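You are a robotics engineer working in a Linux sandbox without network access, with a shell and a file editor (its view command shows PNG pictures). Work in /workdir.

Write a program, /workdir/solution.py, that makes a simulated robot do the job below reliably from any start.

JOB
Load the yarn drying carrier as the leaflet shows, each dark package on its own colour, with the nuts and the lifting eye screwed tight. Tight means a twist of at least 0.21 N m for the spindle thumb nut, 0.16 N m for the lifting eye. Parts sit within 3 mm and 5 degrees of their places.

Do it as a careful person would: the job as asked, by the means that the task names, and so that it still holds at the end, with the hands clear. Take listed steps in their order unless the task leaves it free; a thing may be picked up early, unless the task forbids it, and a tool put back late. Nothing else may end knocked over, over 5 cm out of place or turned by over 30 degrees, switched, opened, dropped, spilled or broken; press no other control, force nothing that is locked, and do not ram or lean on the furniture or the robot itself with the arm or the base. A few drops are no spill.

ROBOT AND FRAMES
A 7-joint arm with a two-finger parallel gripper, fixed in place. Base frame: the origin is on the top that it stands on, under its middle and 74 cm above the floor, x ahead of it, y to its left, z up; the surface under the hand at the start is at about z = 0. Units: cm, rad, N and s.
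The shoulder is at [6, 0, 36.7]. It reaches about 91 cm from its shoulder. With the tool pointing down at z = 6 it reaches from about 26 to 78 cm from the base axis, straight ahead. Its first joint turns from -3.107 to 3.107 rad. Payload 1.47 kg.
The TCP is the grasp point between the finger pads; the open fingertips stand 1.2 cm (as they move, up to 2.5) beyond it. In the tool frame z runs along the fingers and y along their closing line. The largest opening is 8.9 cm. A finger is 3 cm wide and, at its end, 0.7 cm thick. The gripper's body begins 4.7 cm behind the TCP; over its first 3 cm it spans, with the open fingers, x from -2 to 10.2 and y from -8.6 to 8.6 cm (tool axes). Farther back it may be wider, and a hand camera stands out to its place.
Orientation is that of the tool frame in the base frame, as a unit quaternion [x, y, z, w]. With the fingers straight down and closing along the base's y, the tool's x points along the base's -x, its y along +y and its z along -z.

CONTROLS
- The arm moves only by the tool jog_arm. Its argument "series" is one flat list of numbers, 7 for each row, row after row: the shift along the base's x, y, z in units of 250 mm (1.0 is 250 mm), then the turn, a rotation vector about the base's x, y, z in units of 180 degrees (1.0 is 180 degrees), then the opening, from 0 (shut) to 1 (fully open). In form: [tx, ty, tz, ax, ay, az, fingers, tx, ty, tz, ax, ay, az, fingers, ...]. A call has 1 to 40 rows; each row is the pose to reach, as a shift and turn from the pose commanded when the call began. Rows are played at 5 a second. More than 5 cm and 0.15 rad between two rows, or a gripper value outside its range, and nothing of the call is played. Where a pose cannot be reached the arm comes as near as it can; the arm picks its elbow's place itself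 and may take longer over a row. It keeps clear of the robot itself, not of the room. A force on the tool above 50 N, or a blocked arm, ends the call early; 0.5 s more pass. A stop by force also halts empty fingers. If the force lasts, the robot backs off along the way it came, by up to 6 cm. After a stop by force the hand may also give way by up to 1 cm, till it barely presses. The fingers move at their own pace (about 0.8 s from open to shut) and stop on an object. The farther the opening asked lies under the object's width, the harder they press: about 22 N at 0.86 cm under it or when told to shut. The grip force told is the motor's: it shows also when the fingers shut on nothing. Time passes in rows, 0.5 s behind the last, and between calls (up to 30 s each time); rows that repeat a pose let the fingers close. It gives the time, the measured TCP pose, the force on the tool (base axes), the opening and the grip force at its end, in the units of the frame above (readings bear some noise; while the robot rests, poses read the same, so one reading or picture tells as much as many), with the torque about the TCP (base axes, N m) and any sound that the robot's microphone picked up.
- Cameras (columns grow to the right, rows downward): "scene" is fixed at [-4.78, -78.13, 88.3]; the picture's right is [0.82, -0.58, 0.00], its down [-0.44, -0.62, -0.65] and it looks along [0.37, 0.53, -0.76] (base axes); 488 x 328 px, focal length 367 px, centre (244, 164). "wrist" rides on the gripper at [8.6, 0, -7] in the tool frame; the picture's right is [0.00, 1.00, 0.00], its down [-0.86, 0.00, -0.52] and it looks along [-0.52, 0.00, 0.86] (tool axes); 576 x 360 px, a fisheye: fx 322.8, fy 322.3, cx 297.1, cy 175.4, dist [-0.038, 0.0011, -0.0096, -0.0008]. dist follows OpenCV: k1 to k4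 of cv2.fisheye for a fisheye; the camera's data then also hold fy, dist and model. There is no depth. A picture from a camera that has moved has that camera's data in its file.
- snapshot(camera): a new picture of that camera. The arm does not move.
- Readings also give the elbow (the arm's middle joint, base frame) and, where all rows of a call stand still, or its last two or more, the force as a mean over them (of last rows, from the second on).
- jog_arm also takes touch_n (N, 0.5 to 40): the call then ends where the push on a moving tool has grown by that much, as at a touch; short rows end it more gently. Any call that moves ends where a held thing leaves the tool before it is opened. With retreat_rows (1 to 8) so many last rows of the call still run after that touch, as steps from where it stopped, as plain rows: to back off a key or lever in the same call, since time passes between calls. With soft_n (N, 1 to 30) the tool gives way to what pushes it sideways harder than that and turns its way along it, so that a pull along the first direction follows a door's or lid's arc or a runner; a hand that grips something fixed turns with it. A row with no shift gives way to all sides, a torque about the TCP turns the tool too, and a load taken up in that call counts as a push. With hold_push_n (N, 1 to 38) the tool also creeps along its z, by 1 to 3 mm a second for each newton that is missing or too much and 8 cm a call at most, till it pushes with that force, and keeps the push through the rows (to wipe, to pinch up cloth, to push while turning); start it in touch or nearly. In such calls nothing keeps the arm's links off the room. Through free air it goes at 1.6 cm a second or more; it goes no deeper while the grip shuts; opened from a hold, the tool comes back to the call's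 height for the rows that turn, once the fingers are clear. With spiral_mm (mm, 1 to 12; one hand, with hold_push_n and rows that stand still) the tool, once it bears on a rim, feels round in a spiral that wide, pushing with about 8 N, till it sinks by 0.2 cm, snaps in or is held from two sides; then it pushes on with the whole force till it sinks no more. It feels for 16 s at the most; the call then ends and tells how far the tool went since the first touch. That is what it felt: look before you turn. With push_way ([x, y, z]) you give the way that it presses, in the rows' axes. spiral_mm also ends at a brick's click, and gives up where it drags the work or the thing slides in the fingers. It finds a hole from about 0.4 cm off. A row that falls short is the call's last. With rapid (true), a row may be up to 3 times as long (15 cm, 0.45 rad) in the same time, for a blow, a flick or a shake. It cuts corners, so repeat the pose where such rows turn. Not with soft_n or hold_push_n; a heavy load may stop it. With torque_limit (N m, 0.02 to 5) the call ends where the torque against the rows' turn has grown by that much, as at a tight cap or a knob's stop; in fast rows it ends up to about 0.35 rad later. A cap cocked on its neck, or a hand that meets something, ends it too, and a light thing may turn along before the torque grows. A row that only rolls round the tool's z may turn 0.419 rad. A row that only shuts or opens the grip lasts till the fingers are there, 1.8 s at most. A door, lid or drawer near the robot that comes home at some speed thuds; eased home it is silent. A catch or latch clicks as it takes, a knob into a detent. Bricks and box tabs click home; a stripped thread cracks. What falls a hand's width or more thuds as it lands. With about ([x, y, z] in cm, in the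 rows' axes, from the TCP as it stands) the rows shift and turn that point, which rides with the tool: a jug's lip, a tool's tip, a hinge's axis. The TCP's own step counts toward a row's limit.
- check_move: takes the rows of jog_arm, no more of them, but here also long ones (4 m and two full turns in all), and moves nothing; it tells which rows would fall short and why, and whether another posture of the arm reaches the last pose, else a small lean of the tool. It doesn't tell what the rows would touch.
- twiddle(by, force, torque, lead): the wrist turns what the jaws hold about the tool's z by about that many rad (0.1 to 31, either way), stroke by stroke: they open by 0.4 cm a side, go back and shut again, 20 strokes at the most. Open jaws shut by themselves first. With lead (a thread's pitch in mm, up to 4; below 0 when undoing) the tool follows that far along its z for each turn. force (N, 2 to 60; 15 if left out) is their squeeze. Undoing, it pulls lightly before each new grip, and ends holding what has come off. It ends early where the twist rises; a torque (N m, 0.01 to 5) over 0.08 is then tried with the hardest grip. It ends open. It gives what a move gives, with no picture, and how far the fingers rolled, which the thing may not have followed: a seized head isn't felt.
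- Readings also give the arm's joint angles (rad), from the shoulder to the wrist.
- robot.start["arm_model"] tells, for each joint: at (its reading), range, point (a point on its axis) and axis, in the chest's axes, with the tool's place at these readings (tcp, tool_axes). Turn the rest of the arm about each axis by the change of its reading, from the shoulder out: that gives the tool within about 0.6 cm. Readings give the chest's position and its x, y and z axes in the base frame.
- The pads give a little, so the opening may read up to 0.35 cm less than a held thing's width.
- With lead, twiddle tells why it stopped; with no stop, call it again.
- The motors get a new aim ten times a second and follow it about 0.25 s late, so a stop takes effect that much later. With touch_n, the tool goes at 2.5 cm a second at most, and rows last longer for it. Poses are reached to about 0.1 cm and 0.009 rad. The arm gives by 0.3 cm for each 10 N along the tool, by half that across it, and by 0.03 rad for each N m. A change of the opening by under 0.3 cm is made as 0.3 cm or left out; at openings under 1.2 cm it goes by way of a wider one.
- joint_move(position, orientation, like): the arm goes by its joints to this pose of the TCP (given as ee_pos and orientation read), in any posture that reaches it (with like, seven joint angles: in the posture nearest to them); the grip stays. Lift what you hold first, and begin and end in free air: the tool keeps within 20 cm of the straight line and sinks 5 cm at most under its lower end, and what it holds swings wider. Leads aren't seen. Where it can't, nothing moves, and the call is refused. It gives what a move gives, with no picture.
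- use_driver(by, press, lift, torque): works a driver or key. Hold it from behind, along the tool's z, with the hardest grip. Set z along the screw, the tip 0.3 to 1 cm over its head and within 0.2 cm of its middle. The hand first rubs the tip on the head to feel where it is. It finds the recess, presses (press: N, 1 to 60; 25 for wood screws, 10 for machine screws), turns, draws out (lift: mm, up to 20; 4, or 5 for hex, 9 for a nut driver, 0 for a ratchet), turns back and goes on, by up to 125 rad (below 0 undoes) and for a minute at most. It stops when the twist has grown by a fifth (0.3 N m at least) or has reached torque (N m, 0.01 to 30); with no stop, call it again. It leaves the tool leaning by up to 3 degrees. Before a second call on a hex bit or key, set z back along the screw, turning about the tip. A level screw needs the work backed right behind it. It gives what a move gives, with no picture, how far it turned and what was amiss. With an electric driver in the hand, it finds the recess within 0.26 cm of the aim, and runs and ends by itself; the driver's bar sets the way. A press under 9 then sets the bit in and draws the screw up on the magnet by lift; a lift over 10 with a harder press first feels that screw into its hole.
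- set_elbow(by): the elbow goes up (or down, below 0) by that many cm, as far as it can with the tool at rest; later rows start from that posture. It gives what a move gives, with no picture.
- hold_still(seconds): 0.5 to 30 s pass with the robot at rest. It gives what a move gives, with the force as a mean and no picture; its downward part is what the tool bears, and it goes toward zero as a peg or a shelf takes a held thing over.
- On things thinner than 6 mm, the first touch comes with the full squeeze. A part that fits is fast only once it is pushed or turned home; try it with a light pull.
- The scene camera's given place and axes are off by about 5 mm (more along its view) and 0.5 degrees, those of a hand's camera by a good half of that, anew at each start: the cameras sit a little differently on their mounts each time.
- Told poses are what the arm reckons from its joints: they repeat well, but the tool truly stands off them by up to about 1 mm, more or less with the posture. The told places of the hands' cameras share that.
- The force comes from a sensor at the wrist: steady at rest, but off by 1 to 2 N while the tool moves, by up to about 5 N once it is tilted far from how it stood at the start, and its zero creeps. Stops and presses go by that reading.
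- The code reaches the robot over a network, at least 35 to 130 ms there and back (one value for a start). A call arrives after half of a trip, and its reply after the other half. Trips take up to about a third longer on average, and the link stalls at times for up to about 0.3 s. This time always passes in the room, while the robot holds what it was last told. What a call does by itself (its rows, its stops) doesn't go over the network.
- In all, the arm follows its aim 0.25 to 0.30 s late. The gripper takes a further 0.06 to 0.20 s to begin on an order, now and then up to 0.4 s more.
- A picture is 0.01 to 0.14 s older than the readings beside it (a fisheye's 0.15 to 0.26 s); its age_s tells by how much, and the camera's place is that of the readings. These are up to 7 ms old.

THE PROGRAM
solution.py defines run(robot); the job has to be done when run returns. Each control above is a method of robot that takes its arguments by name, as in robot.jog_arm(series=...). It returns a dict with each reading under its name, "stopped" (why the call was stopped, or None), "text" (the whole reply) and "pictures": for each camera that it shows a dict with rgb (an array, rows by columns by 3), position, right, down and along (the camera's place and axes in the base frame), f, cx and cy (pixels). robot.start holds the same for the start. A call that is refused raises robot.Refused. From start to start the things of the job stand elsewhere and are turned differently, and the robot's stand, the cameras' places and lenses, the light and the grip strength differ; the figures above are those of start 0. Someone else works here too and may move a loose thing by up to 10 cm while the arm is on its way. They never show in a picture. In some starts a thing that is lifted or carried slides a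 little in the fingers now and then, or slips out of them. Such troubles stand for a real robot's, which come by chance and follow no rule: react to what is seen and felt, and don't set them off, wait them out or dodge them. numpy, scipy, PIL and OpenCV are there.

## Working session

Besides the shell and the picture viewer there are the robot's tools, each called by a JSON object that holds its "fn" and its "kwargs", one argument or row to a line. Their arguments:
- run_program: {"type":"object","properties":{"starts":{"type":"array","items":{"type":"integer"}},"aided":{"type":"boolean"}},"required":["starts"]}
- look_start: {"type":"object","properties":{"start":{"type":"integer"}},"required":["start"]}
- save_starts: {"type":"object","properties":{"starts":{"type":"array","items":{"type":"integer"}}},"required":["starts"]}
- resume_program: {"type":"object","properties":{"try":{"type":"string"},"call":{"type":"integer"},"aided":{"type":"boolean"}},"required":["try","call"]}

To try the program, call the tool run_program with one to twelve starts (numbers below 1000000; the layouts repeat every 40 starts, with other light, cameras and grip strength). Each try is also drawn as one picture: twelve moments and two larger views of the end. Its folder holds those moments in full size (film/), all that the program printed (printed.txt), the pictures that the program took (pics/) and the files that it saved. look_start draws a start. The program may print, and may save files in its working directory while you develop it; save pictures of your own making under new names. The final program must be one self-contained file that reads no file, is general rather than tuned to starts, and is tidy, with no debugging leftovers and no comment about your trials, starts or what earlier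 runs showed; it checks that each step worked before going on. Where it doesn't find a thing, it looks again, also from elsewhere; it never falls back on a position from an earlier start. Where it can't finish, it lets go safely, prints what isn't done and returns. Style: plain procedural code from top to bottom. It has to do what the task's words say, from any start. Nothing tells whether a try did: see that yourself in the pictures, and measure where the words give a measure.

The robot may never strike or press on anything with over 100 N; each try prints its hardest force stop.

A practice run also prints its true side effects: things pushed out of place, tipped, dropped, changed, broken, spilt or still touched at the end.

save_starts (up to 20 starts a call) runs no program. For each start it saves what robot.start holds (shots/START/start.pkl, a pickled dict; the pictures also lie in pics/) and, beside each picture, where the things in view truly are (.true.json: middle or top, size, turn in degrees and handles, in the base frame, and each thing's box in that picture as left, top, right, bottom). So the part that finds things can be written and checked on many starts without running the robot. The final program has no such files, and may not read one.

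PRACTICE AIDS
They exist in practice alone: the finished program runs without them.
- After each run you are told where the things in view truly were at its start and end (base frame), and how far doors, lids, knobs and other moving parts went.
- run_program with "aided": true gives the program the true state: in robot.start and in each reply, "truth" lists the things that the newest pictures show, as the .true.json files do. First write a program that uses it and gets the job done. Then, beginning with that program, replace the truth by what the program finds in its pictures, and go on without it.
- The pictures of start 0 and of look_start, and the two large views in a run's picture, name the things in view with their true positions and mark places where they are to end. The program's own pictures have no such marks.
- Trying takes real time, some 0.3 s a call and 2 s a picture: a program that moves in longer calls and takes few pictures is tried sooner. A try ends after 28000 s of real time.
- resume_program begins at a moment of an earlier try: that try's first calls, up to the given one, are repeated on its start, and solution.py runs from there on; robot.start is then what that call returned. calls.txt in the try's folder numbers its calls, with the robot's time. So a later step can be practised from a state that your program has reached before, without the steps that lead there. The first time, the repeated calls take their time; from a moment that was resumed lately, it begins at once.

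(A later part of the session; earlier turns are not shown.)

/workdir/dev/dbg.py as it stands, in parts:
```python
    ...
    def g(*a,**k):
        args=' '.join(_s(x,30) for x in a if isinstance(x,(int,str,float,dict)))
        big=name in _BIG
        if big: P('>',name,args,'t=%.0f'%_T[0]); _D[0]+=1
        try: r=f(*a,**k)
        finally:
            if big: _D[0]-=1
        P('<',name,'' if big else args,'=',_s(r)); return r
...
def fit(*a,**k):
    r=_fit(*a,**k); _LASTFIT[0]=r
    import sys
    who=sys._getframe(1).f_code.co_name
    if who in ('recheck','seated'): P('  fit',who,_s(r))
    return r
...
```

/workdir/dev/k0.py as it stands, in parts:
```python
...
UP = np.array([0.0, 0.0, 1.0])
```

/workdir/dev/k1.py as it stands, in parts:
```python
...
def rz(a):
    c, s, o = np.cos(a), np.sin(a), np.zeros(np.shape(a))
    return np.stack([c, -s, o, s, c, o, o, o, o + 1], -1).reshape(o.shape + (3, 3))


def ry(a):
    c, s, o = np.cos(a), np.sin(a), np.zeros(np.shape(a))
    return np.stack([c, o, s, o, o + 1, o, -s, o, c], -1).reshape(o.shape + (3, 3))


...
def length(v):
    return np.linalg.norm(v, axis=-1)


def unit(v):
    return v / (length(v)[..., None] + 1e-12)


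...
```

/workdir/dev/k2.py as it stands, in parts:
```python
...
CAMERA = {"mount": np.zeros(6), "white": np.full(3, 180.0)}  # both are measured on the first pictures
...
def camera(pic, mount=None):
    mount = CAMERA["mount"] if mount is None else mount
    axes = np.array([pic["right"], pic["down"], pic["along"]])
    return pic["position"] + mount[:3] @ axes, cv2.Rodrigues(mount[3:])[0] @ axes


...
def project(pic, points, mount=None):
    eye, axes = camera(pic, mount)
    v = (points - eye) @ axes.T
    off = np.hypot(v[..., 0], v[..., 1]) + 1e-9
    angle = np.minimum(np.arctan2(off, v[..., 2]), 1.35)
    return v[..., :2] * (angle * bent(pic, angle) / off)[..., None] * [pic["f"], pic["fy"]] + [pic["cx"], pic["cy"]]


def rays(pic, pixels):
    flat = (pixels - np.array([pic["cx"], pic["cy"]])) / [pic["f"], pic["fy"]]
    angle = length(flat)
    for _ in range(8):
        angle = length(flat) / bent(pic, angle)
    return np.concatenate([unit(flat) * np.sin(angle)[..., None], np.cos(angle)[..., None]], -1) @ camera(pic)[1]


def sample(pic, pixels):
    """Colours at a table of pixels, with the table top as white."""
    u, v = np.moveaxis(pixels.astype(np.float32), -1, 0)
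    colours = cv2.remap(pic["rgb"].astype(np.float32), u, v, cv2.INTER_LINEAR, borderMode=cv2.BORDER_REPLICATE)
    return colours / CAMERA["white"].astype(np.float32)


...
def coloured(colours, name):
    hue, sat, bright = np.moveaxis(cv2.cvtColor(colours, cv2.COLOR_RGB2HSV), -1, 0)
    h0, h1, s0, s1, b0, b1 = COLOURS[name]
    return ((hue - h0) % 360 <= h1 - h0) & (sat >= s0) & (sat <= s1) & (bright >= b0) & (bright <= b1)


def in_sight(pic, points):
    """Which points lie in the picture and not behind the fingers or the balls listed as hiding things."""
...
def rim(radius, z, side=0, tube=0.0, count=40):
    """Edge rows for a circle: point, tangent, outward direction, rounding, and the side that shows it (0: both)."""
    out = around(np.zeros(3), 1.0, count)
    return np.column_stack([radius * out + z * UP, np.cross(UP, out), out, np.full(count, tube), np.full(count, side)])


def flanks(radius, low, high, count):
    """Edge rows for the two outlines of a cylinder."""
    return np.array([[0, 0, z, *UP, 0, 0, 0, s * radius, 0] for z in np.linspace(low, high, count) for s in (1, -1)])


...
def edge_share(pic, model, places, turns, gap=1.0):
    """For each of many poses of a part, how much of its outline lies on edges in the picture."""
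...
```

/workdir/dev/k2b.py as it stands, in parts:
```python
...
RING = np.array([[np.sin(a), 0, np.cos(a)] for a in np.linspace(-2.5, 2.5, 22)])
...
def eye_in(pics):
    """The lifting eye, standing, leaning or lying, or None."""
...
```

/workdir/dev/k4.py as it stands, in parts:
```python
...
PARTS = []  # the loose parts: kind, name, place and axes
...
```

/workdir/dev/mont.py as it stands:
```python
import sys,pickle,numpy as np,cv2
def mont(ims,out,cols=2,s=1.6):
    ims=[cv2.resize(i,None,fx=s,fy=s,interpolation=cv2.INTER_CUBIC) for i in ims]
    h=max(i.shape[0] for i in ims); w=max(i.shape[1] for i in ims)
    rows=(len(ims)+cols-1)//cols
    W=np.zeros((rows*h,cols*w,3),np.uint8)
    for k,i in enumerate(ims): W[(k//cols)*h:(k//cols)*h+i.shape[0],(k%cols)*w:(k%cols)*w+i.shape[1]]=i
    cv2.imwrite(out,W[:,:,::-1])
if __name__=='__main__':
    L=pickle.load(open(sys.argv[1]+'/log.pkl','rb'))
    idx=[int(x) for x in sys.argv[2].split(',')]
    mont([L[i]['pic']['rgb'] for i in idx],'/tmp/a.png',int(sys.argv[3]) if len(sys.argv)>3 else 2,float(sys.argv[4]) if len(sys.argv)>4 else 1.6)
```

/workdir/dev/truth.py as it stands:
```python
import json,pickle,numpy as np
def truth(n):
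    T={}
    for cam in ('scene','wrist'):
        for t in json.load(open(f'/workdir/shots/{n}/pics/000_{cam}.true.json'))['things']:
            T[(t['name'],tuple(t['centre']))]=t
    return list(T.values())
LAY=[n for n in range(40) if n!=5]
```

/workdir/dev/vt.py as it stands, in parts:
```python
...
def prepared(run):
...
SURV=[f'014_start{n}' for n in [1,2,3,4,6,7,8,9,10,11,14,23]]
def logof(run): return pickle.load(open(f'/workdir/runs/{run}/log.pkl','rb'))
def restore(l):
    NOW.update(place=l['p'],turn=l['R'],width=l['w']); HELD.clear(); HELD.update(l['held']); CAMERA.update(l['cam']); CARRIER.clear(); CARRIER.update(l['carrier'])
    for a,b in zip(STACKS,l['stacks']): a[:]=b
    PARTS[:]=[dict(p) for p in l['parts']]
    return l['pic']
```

View /workdir/pics/a.png

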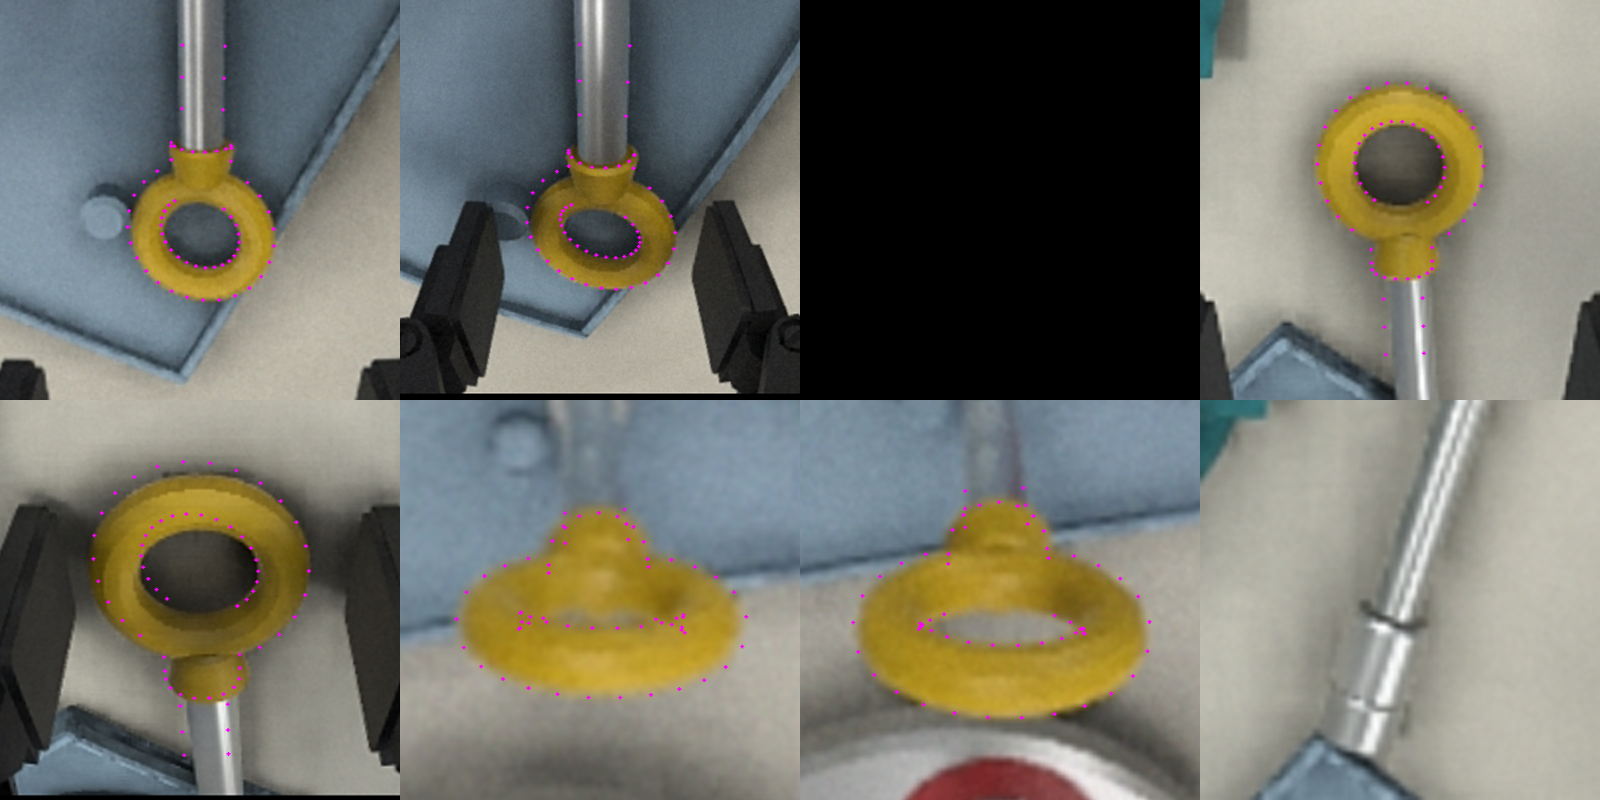

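```bash
cd /workdir/dev; cat > t1.py <<'E'
from vt import *
def model(R,t,cz,cr,rr):
    return np.concatenate([np.column_stack([R * RING, np.cross([0, 1, 0], RING), RING, np.full(22, tube), np.zeros(22)]) for tube in (t, -t)]+[rim(cr,cz,0,count=16),flanks(rr,-12,-3.6,8)])
D=[]
for n,idx in ((14,(12,13,14,15)),(11,(12,13,14)),(10,(12,13,14,15))):
    L=logof('017_start%d'%n); pics=[restore(L[i]) for i in idx]; restore(L[idx[0]]); e=[p for p in PARTS if p['kind']=='eye'][0]
    place,turn,q=fit(pics,model(1.63,.5,-2.8,.8,.55),e['place'],e['turn'],[.5,.5,.5,.1,.1,.3],(8,5,3,2,1.5))
    D.append((pics,dict(CAMERA),place,turn))
def score(x,show=False):
    s=0
    for pics,cam,place,turn in D:
        CAMERA.update(cam); r=fit(pics,model(*x),place,turn,[.5,.5,.5,.1,.1,.3],(3,2,1.5)); s+=r[2]
        if show: print(r[0],r[1][:,2],r[2])
    return s/3
x=np.array([1.63,.5,-2.8,.8,.55])
for it in range(2):
    for i,d in enumerate((.02,.02,.05,.03,.025)):
        c=[(score(x+k*d*np.eye(5)[i]),k) for k in (-2,-1,0,1,2)]; x[i]+=max(c)[1]*d
    print(x,max(c))
score(x,True)
# sleeve from plan views of lying eyes
ims=[]
for n in (1,6,7,14):
    pics,G=prepared('014_start%d'%n); e=eye_in(pics); a=e['turn'][:,2]*[1,1,0]; a=unit(a)
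    pic=min(pics[8:],key=lambda p:length(camera(p)[0]-(e['place']-9*a)))
    c=e['place']*[1,1,0]+1.35*UP; b=np.cross(UP,a); s,t=np.meshgrid(np.arange(-19,3,.0125),np.arange(-2.3,2.3,.0125))
    im=np.clip(sample(pic,project(pic,c+s[...,None]*a+t[...,None]*b))*180,0,255).astype(np.uint8)
    for k in range(22): im[:14 if (k+1)%5 else 30,k*80]=(255,0,0)
    ims.append(im)
mont(ims,'/workdir/pics/a.png',1,.8)
E
python3 t1.py
```

```text
[ 1.61  0.48 -2.8   0.77  0.58] (np.float64(0.741243193099582), 1)
[ 1.61  0.48 -2.85  0.77  0.58] (np.float64(0.7423879094662017), 0)
[53.77 28.54  1.58] [ 0.32  0.95 -0.  ] 0.8396772137616357
[51.18 55.06  1.15] [ 0.73  0.68 -0.07] 0.722820908675969
[31.82 34.7  18.45] [ 0.   -0.03  1.  ] 0.6646656059610004
```

View /workdir/pics/a.png

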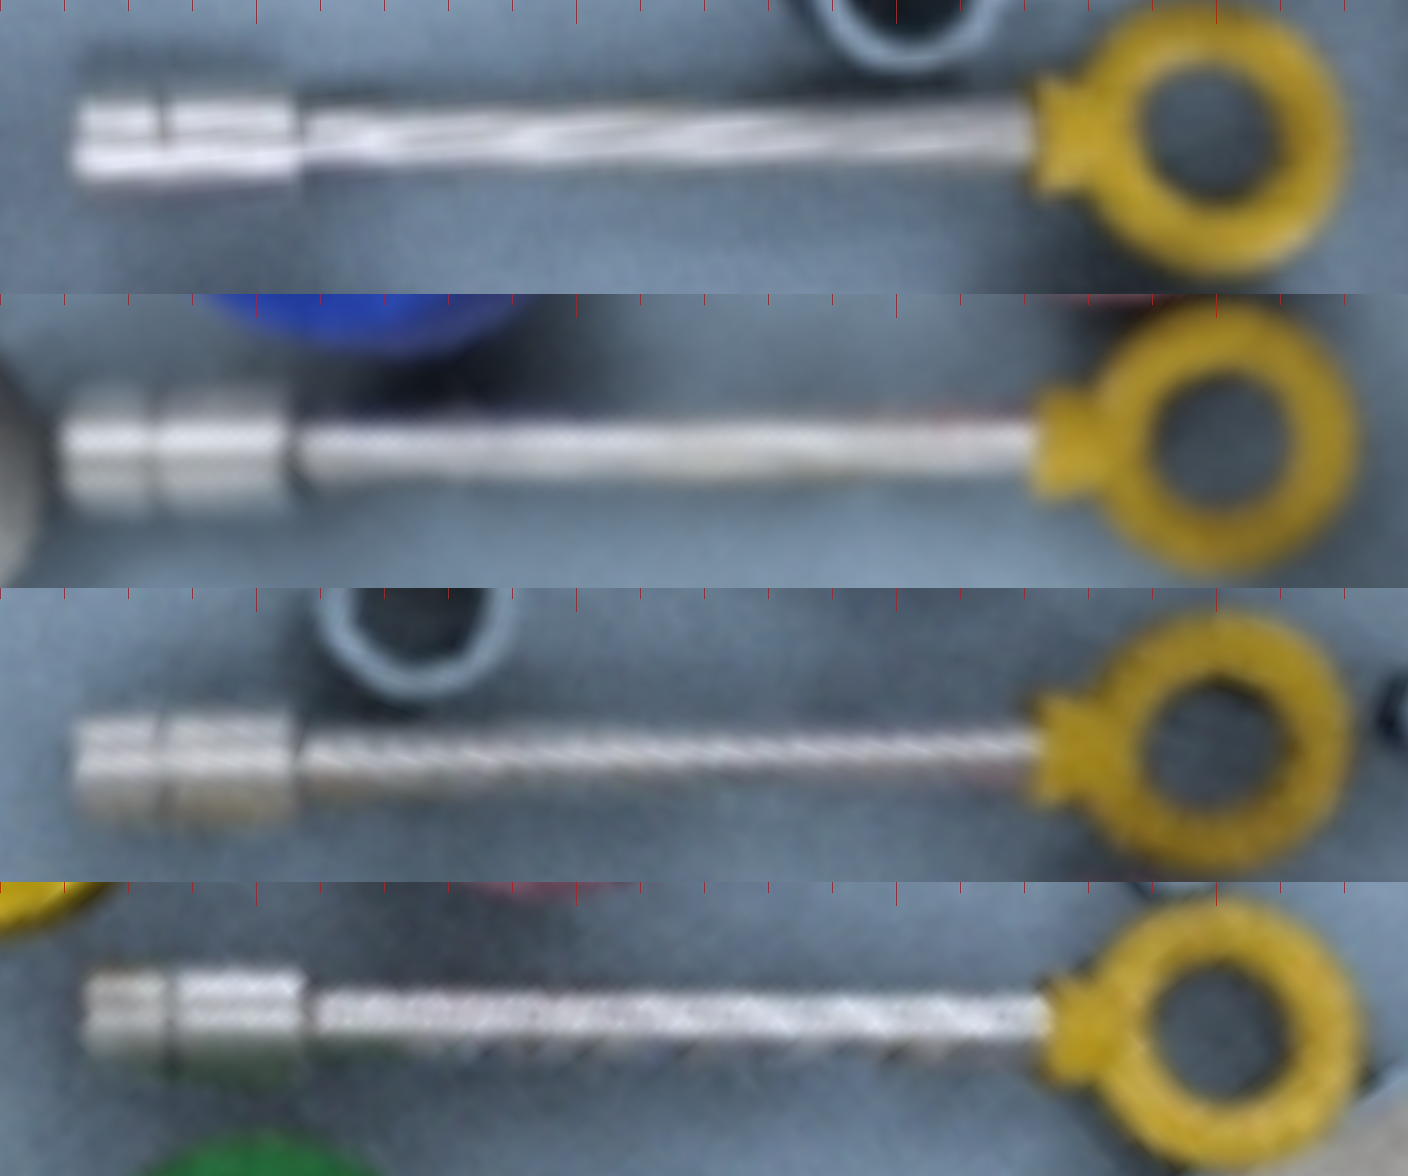

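```bash
cd /workdir/dev; cat > k2b.py <<'E'


# The lifting eye, about the middle of its ring: z runs up the rod, y through the ring.
EYE_FOOT = 17.85
RING = np.array([[np.sin(a), 0, np.cos(a)] for a in np.linspace(-2.5, 2.5, 22)])
RING_EDGES = np.concatenate([np.column_stack([1.61 * RING, np.cross([0, 1, 0], RING), RING, np.full(22, tube), np.zeros(22)])
                             for tube in (0.48, -0.48)] + [rim(0.78, -2.85, 1, count=16)])
ROD_EDGES = np.concatenate([flanks(0.56, -13, -4, 6), flanks(0.86, -17.2, -15, 3), rim(0.9, -14.35, 1, count=24),
                            rim(0.6, -14.25, 1, count=16), rim(0.87, -EYE_FOOT, 1, count=24)])
EYE_BALLS = np.array([[*p, 0.6] for p in 1.61 * RING[::3]] + [[0, 0, z, 1.0] for z in np.linspace(-16.75, -2.75, 8)])


def blobs(pic, name, least, most):
    """Rays to the patches of one colour, and the angle that each spans."""
    mask = coloured(pic["rgb"].astype(np.float32) / CAMERA["white"].astype(np.float32), name)
    _, _, stats, middles = cv2.connectedComponentsWithStats(mask.astype(np.uint8))
    keep = (stats[:, 4] > least) & (stats[:, 4] < most)
    return rays(pic, middles[keep]), stats[keep, 2:4].max(1) / pic["f"]


def crossings(pics, name, small, large):
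    """Points above the table where patches of that colour and size are seen from two sides, the best agreed first."""
    lines = [(camera(pic)[0], ray, span) for pic in pics for ray, span in zip(*blobs(pic, name, 25, 20000))]
    points = []
    for i, (a, u, span) in enumerate(lines):
        for b, v, other_span in lines[:i]:
            if length(a - b) > 4 and u @ v < 0.99:
                s, t = np.linalg.lstsq(np.column_stack([u, -v]), b - a, rcond=None)[0]
                if length(a + s * u - b - t * v) < 0.9 and all(small < w < large for w in (s * span, t * other_span)):
                    points.append((a + s * u + b + t * v) / 2)
    points, found = np.array([p for p in points if -0.5 < p[2] < 23]).reshape(-1, 3), []
    while len(points) and len(found) < 8:
        near = length(points[:, None] - points) < 1.5
        best = near[np.argmax(near.sum(1))]
        found.append(np.median(points[best], 0))
        points = points[~best]
    return found


def fit_eye(pics, place, turn, give):
    """Lay the eye on the pictures: first its ring, then the way that its rod points, then all of it."""
    place, turn, _ = fit(pics, RING_EDGES, place, turn, give, (6, 4, 3, 2))
    steps = [np.linspace(-1.5 * g, 1.5 * g, 2 * int(g / 0.007) + 1) for g in give[3:5]]
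    swings = np.stack([*np.meshgrid(*steps), np.zeros((len(steps[1]), len(steps[0])))], -1).reshape(-1, 3)
    turns = turn @ Rotation.from_rotvec(swings).as_matrix()
    score = sum(edge_share(pic, ROD_EDGES, place, turns) for pic in pics)
    return fit(pics, np.concatenate([RING_EDGES, ROD_EDGES]), place, turns[np.argmax(score)], give, (2, 1.5, 1.2))


def eye_in(pics):
    """The lifting eye, standing, leaning or lying, or None."""
    yellow = np.concatenate([1.61 * RING, [[x, 0, -2.5] for x in (-0.4, 0, 0.4)] * 2])
    bare = np.concatenate([2.8 * RING[::2], [[0, 0, 0]] * 4, [[0, 0, -4.4]] * 2])
    headings, rolls = (g.ravel() for g in np.meshgrid(np.arange(36) * np.pi / 18, np.arange(12) * np.pi / 12))
    rings = []
    for point in crossings(pics, "yellow", 3.0, 8.0):
        lean = 0.0 if point[2] > 16.3 else np.arccos((point[2] - 1.4) / 16.5)
        turns = rz(headings) @ ry(lean) @ rz(rolls)
        places = point + 0.4 * turns[:, :, 2]
        seen = sorted((pic for pic in pics if in_sight(pic, point[None])[0]), key=lambda pic: length(pic["position"] - point))[:5]
        score = sum(sign * coloured(sample(pic, project(pic, places[:, None] + spots @ turns.transpose(0, 2, 1))), "yellow").mean(1)
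                    for pic in seen for sign, spots in ((1, yellow), (-1, bare))) / max(len(seen), 1)
        give = [1, 1, 1] + [0.15 if lean else 0.02] * 2 + [0.3]
        rings += [(*fit(seen, RING_EDGES, places[i], turns[i], give, (6, 4, 3, 2, 1.2)), seen, give)
                  for i in (np.argsort(-score)[:4] if seen else []) if score[i] > 0.25]
    if not rings:
        return None
    place, turn, _, seen, give = max(rings, key=lambda ring: ring[2])
    place, turn, quality = fit_eye(seen, place, turn, give)
    return dict(kind="eye", name="eye", place=place, turn=turn, quality=quality) if quality > 0.42 else None
E
cat > t1.py <<'E'
from vt import *
for run in SURV+['016_start8','016_start10','016_start4']:
    t=time.time()
    if run[:3]=='014': pics,G=prepared(run)
    else: L=logof(run); pics=[restore(l) for l in L[:14]][12:]
    t=time.time(); e=eye_in(pics)
    print(run,e and (e['place'],e['turn'][:,2],'foot',e['place']-EYE_FOOT*e['turn'][:,2],round(e['quality'],2)),round(time.time()-t,1))
E
python3 t1.py | sed 's/array//g; s/np.float64//'
```

```text
014_start1 (([39.23, 48.94,  1.27]), ([ 1.  , -0.03,  0.04]), 'foot', ([21.41, 49.4 ,  0.53]), (0.77)) 2.6
014_start2 (([15.28, 46.02,  1.7 ]), ([-0.89,  0.45,  0.09]), 'foot', ([31.16, 38.01,  0.18]), (0.74)) 2.0
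014_start3 (([34.42, 46.53, 18.25]), ([-0., -0.,  1.]), 'foot', ([34.42, 46.62,  0.4 ]), (0.7)) 1.4
014_start4 (([33.26, 50.82, 18.09]), ([ 0.  , -0.01,  1.  ]), 'foot', ([33.24, 50.99,  0.24]), (0.65)) 2.6
014_start6 (([20.72, 34.09,  1.39]), ([-0.88, -0.48,  0.01]), 'foot', ([36.36, 42.69,  1.14]), (0.83)) 5.1
014_start7 (([23.15, 56.4 ,  1.43]), ([-0.79,  0.61, -0.01]), 'foot', ([37.29, 45.5 ,  1.63]), (0.73)) 3.2
014_start8 (([24.19, 47.26,  1.26]), ([-0.72,  0.69, -0.03]), 'foot', ([37.07, 34.92,  1.78]), (0.76)) 3.4
014_start9 (([35.34, 28.64,  2.15]), ([-0.67, -0.74,  0.03]), 'foot', ([47.26, 41.92,  1.59]), (0.61)) 4.0
014_start10 (([ 55.43, -18.46,  -0.91]), ([-0.03,  0.99,  0.11]), 'foot', ([ 55.88, -36.2 ,  -2.83]), (0.52)) 2.3
014_start11 (([51.07, 55.31,  0.79]), ([ 0.7 ,  0.71, -0.11]), 'foot', ([38.61, 42.68,  2.75]), (0.81)) 4.9
014_start14 (([53.79, 28.7 ,  1.37]), ([0.31, 0.94, 0.14]), 'foot', ([48.3, 11.9, -1.1]), (0.76)) 3.6
014_start23 (([33.68, 37.6 , 17.93]), ([0.01, 0.  , 1.  ]), 'foot', ([33.58, 37.53,  0.08]), (0.68)) 2.8
016_start8 (([23.99, 47.31,  1.08]), ([-0.72,  0.7 , -0.02]), 'foot', ([36.79, 34.86,  1.36]), (0.68)) 1.1
016_start10 (([31.42, 34.86, 22.32]), ([-0.03,  0.02,  1.  ]), 'foot', ([31.89, 34.51,  4.48]), (0.54)) 0.5
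016_start4 (([33.26, 50.87, 18.1 ]), ([-0.01,  0.  ,  1.  ]), 'foot', ([33.41, 50.79,  0.25]), (0.69)) 0.7
```

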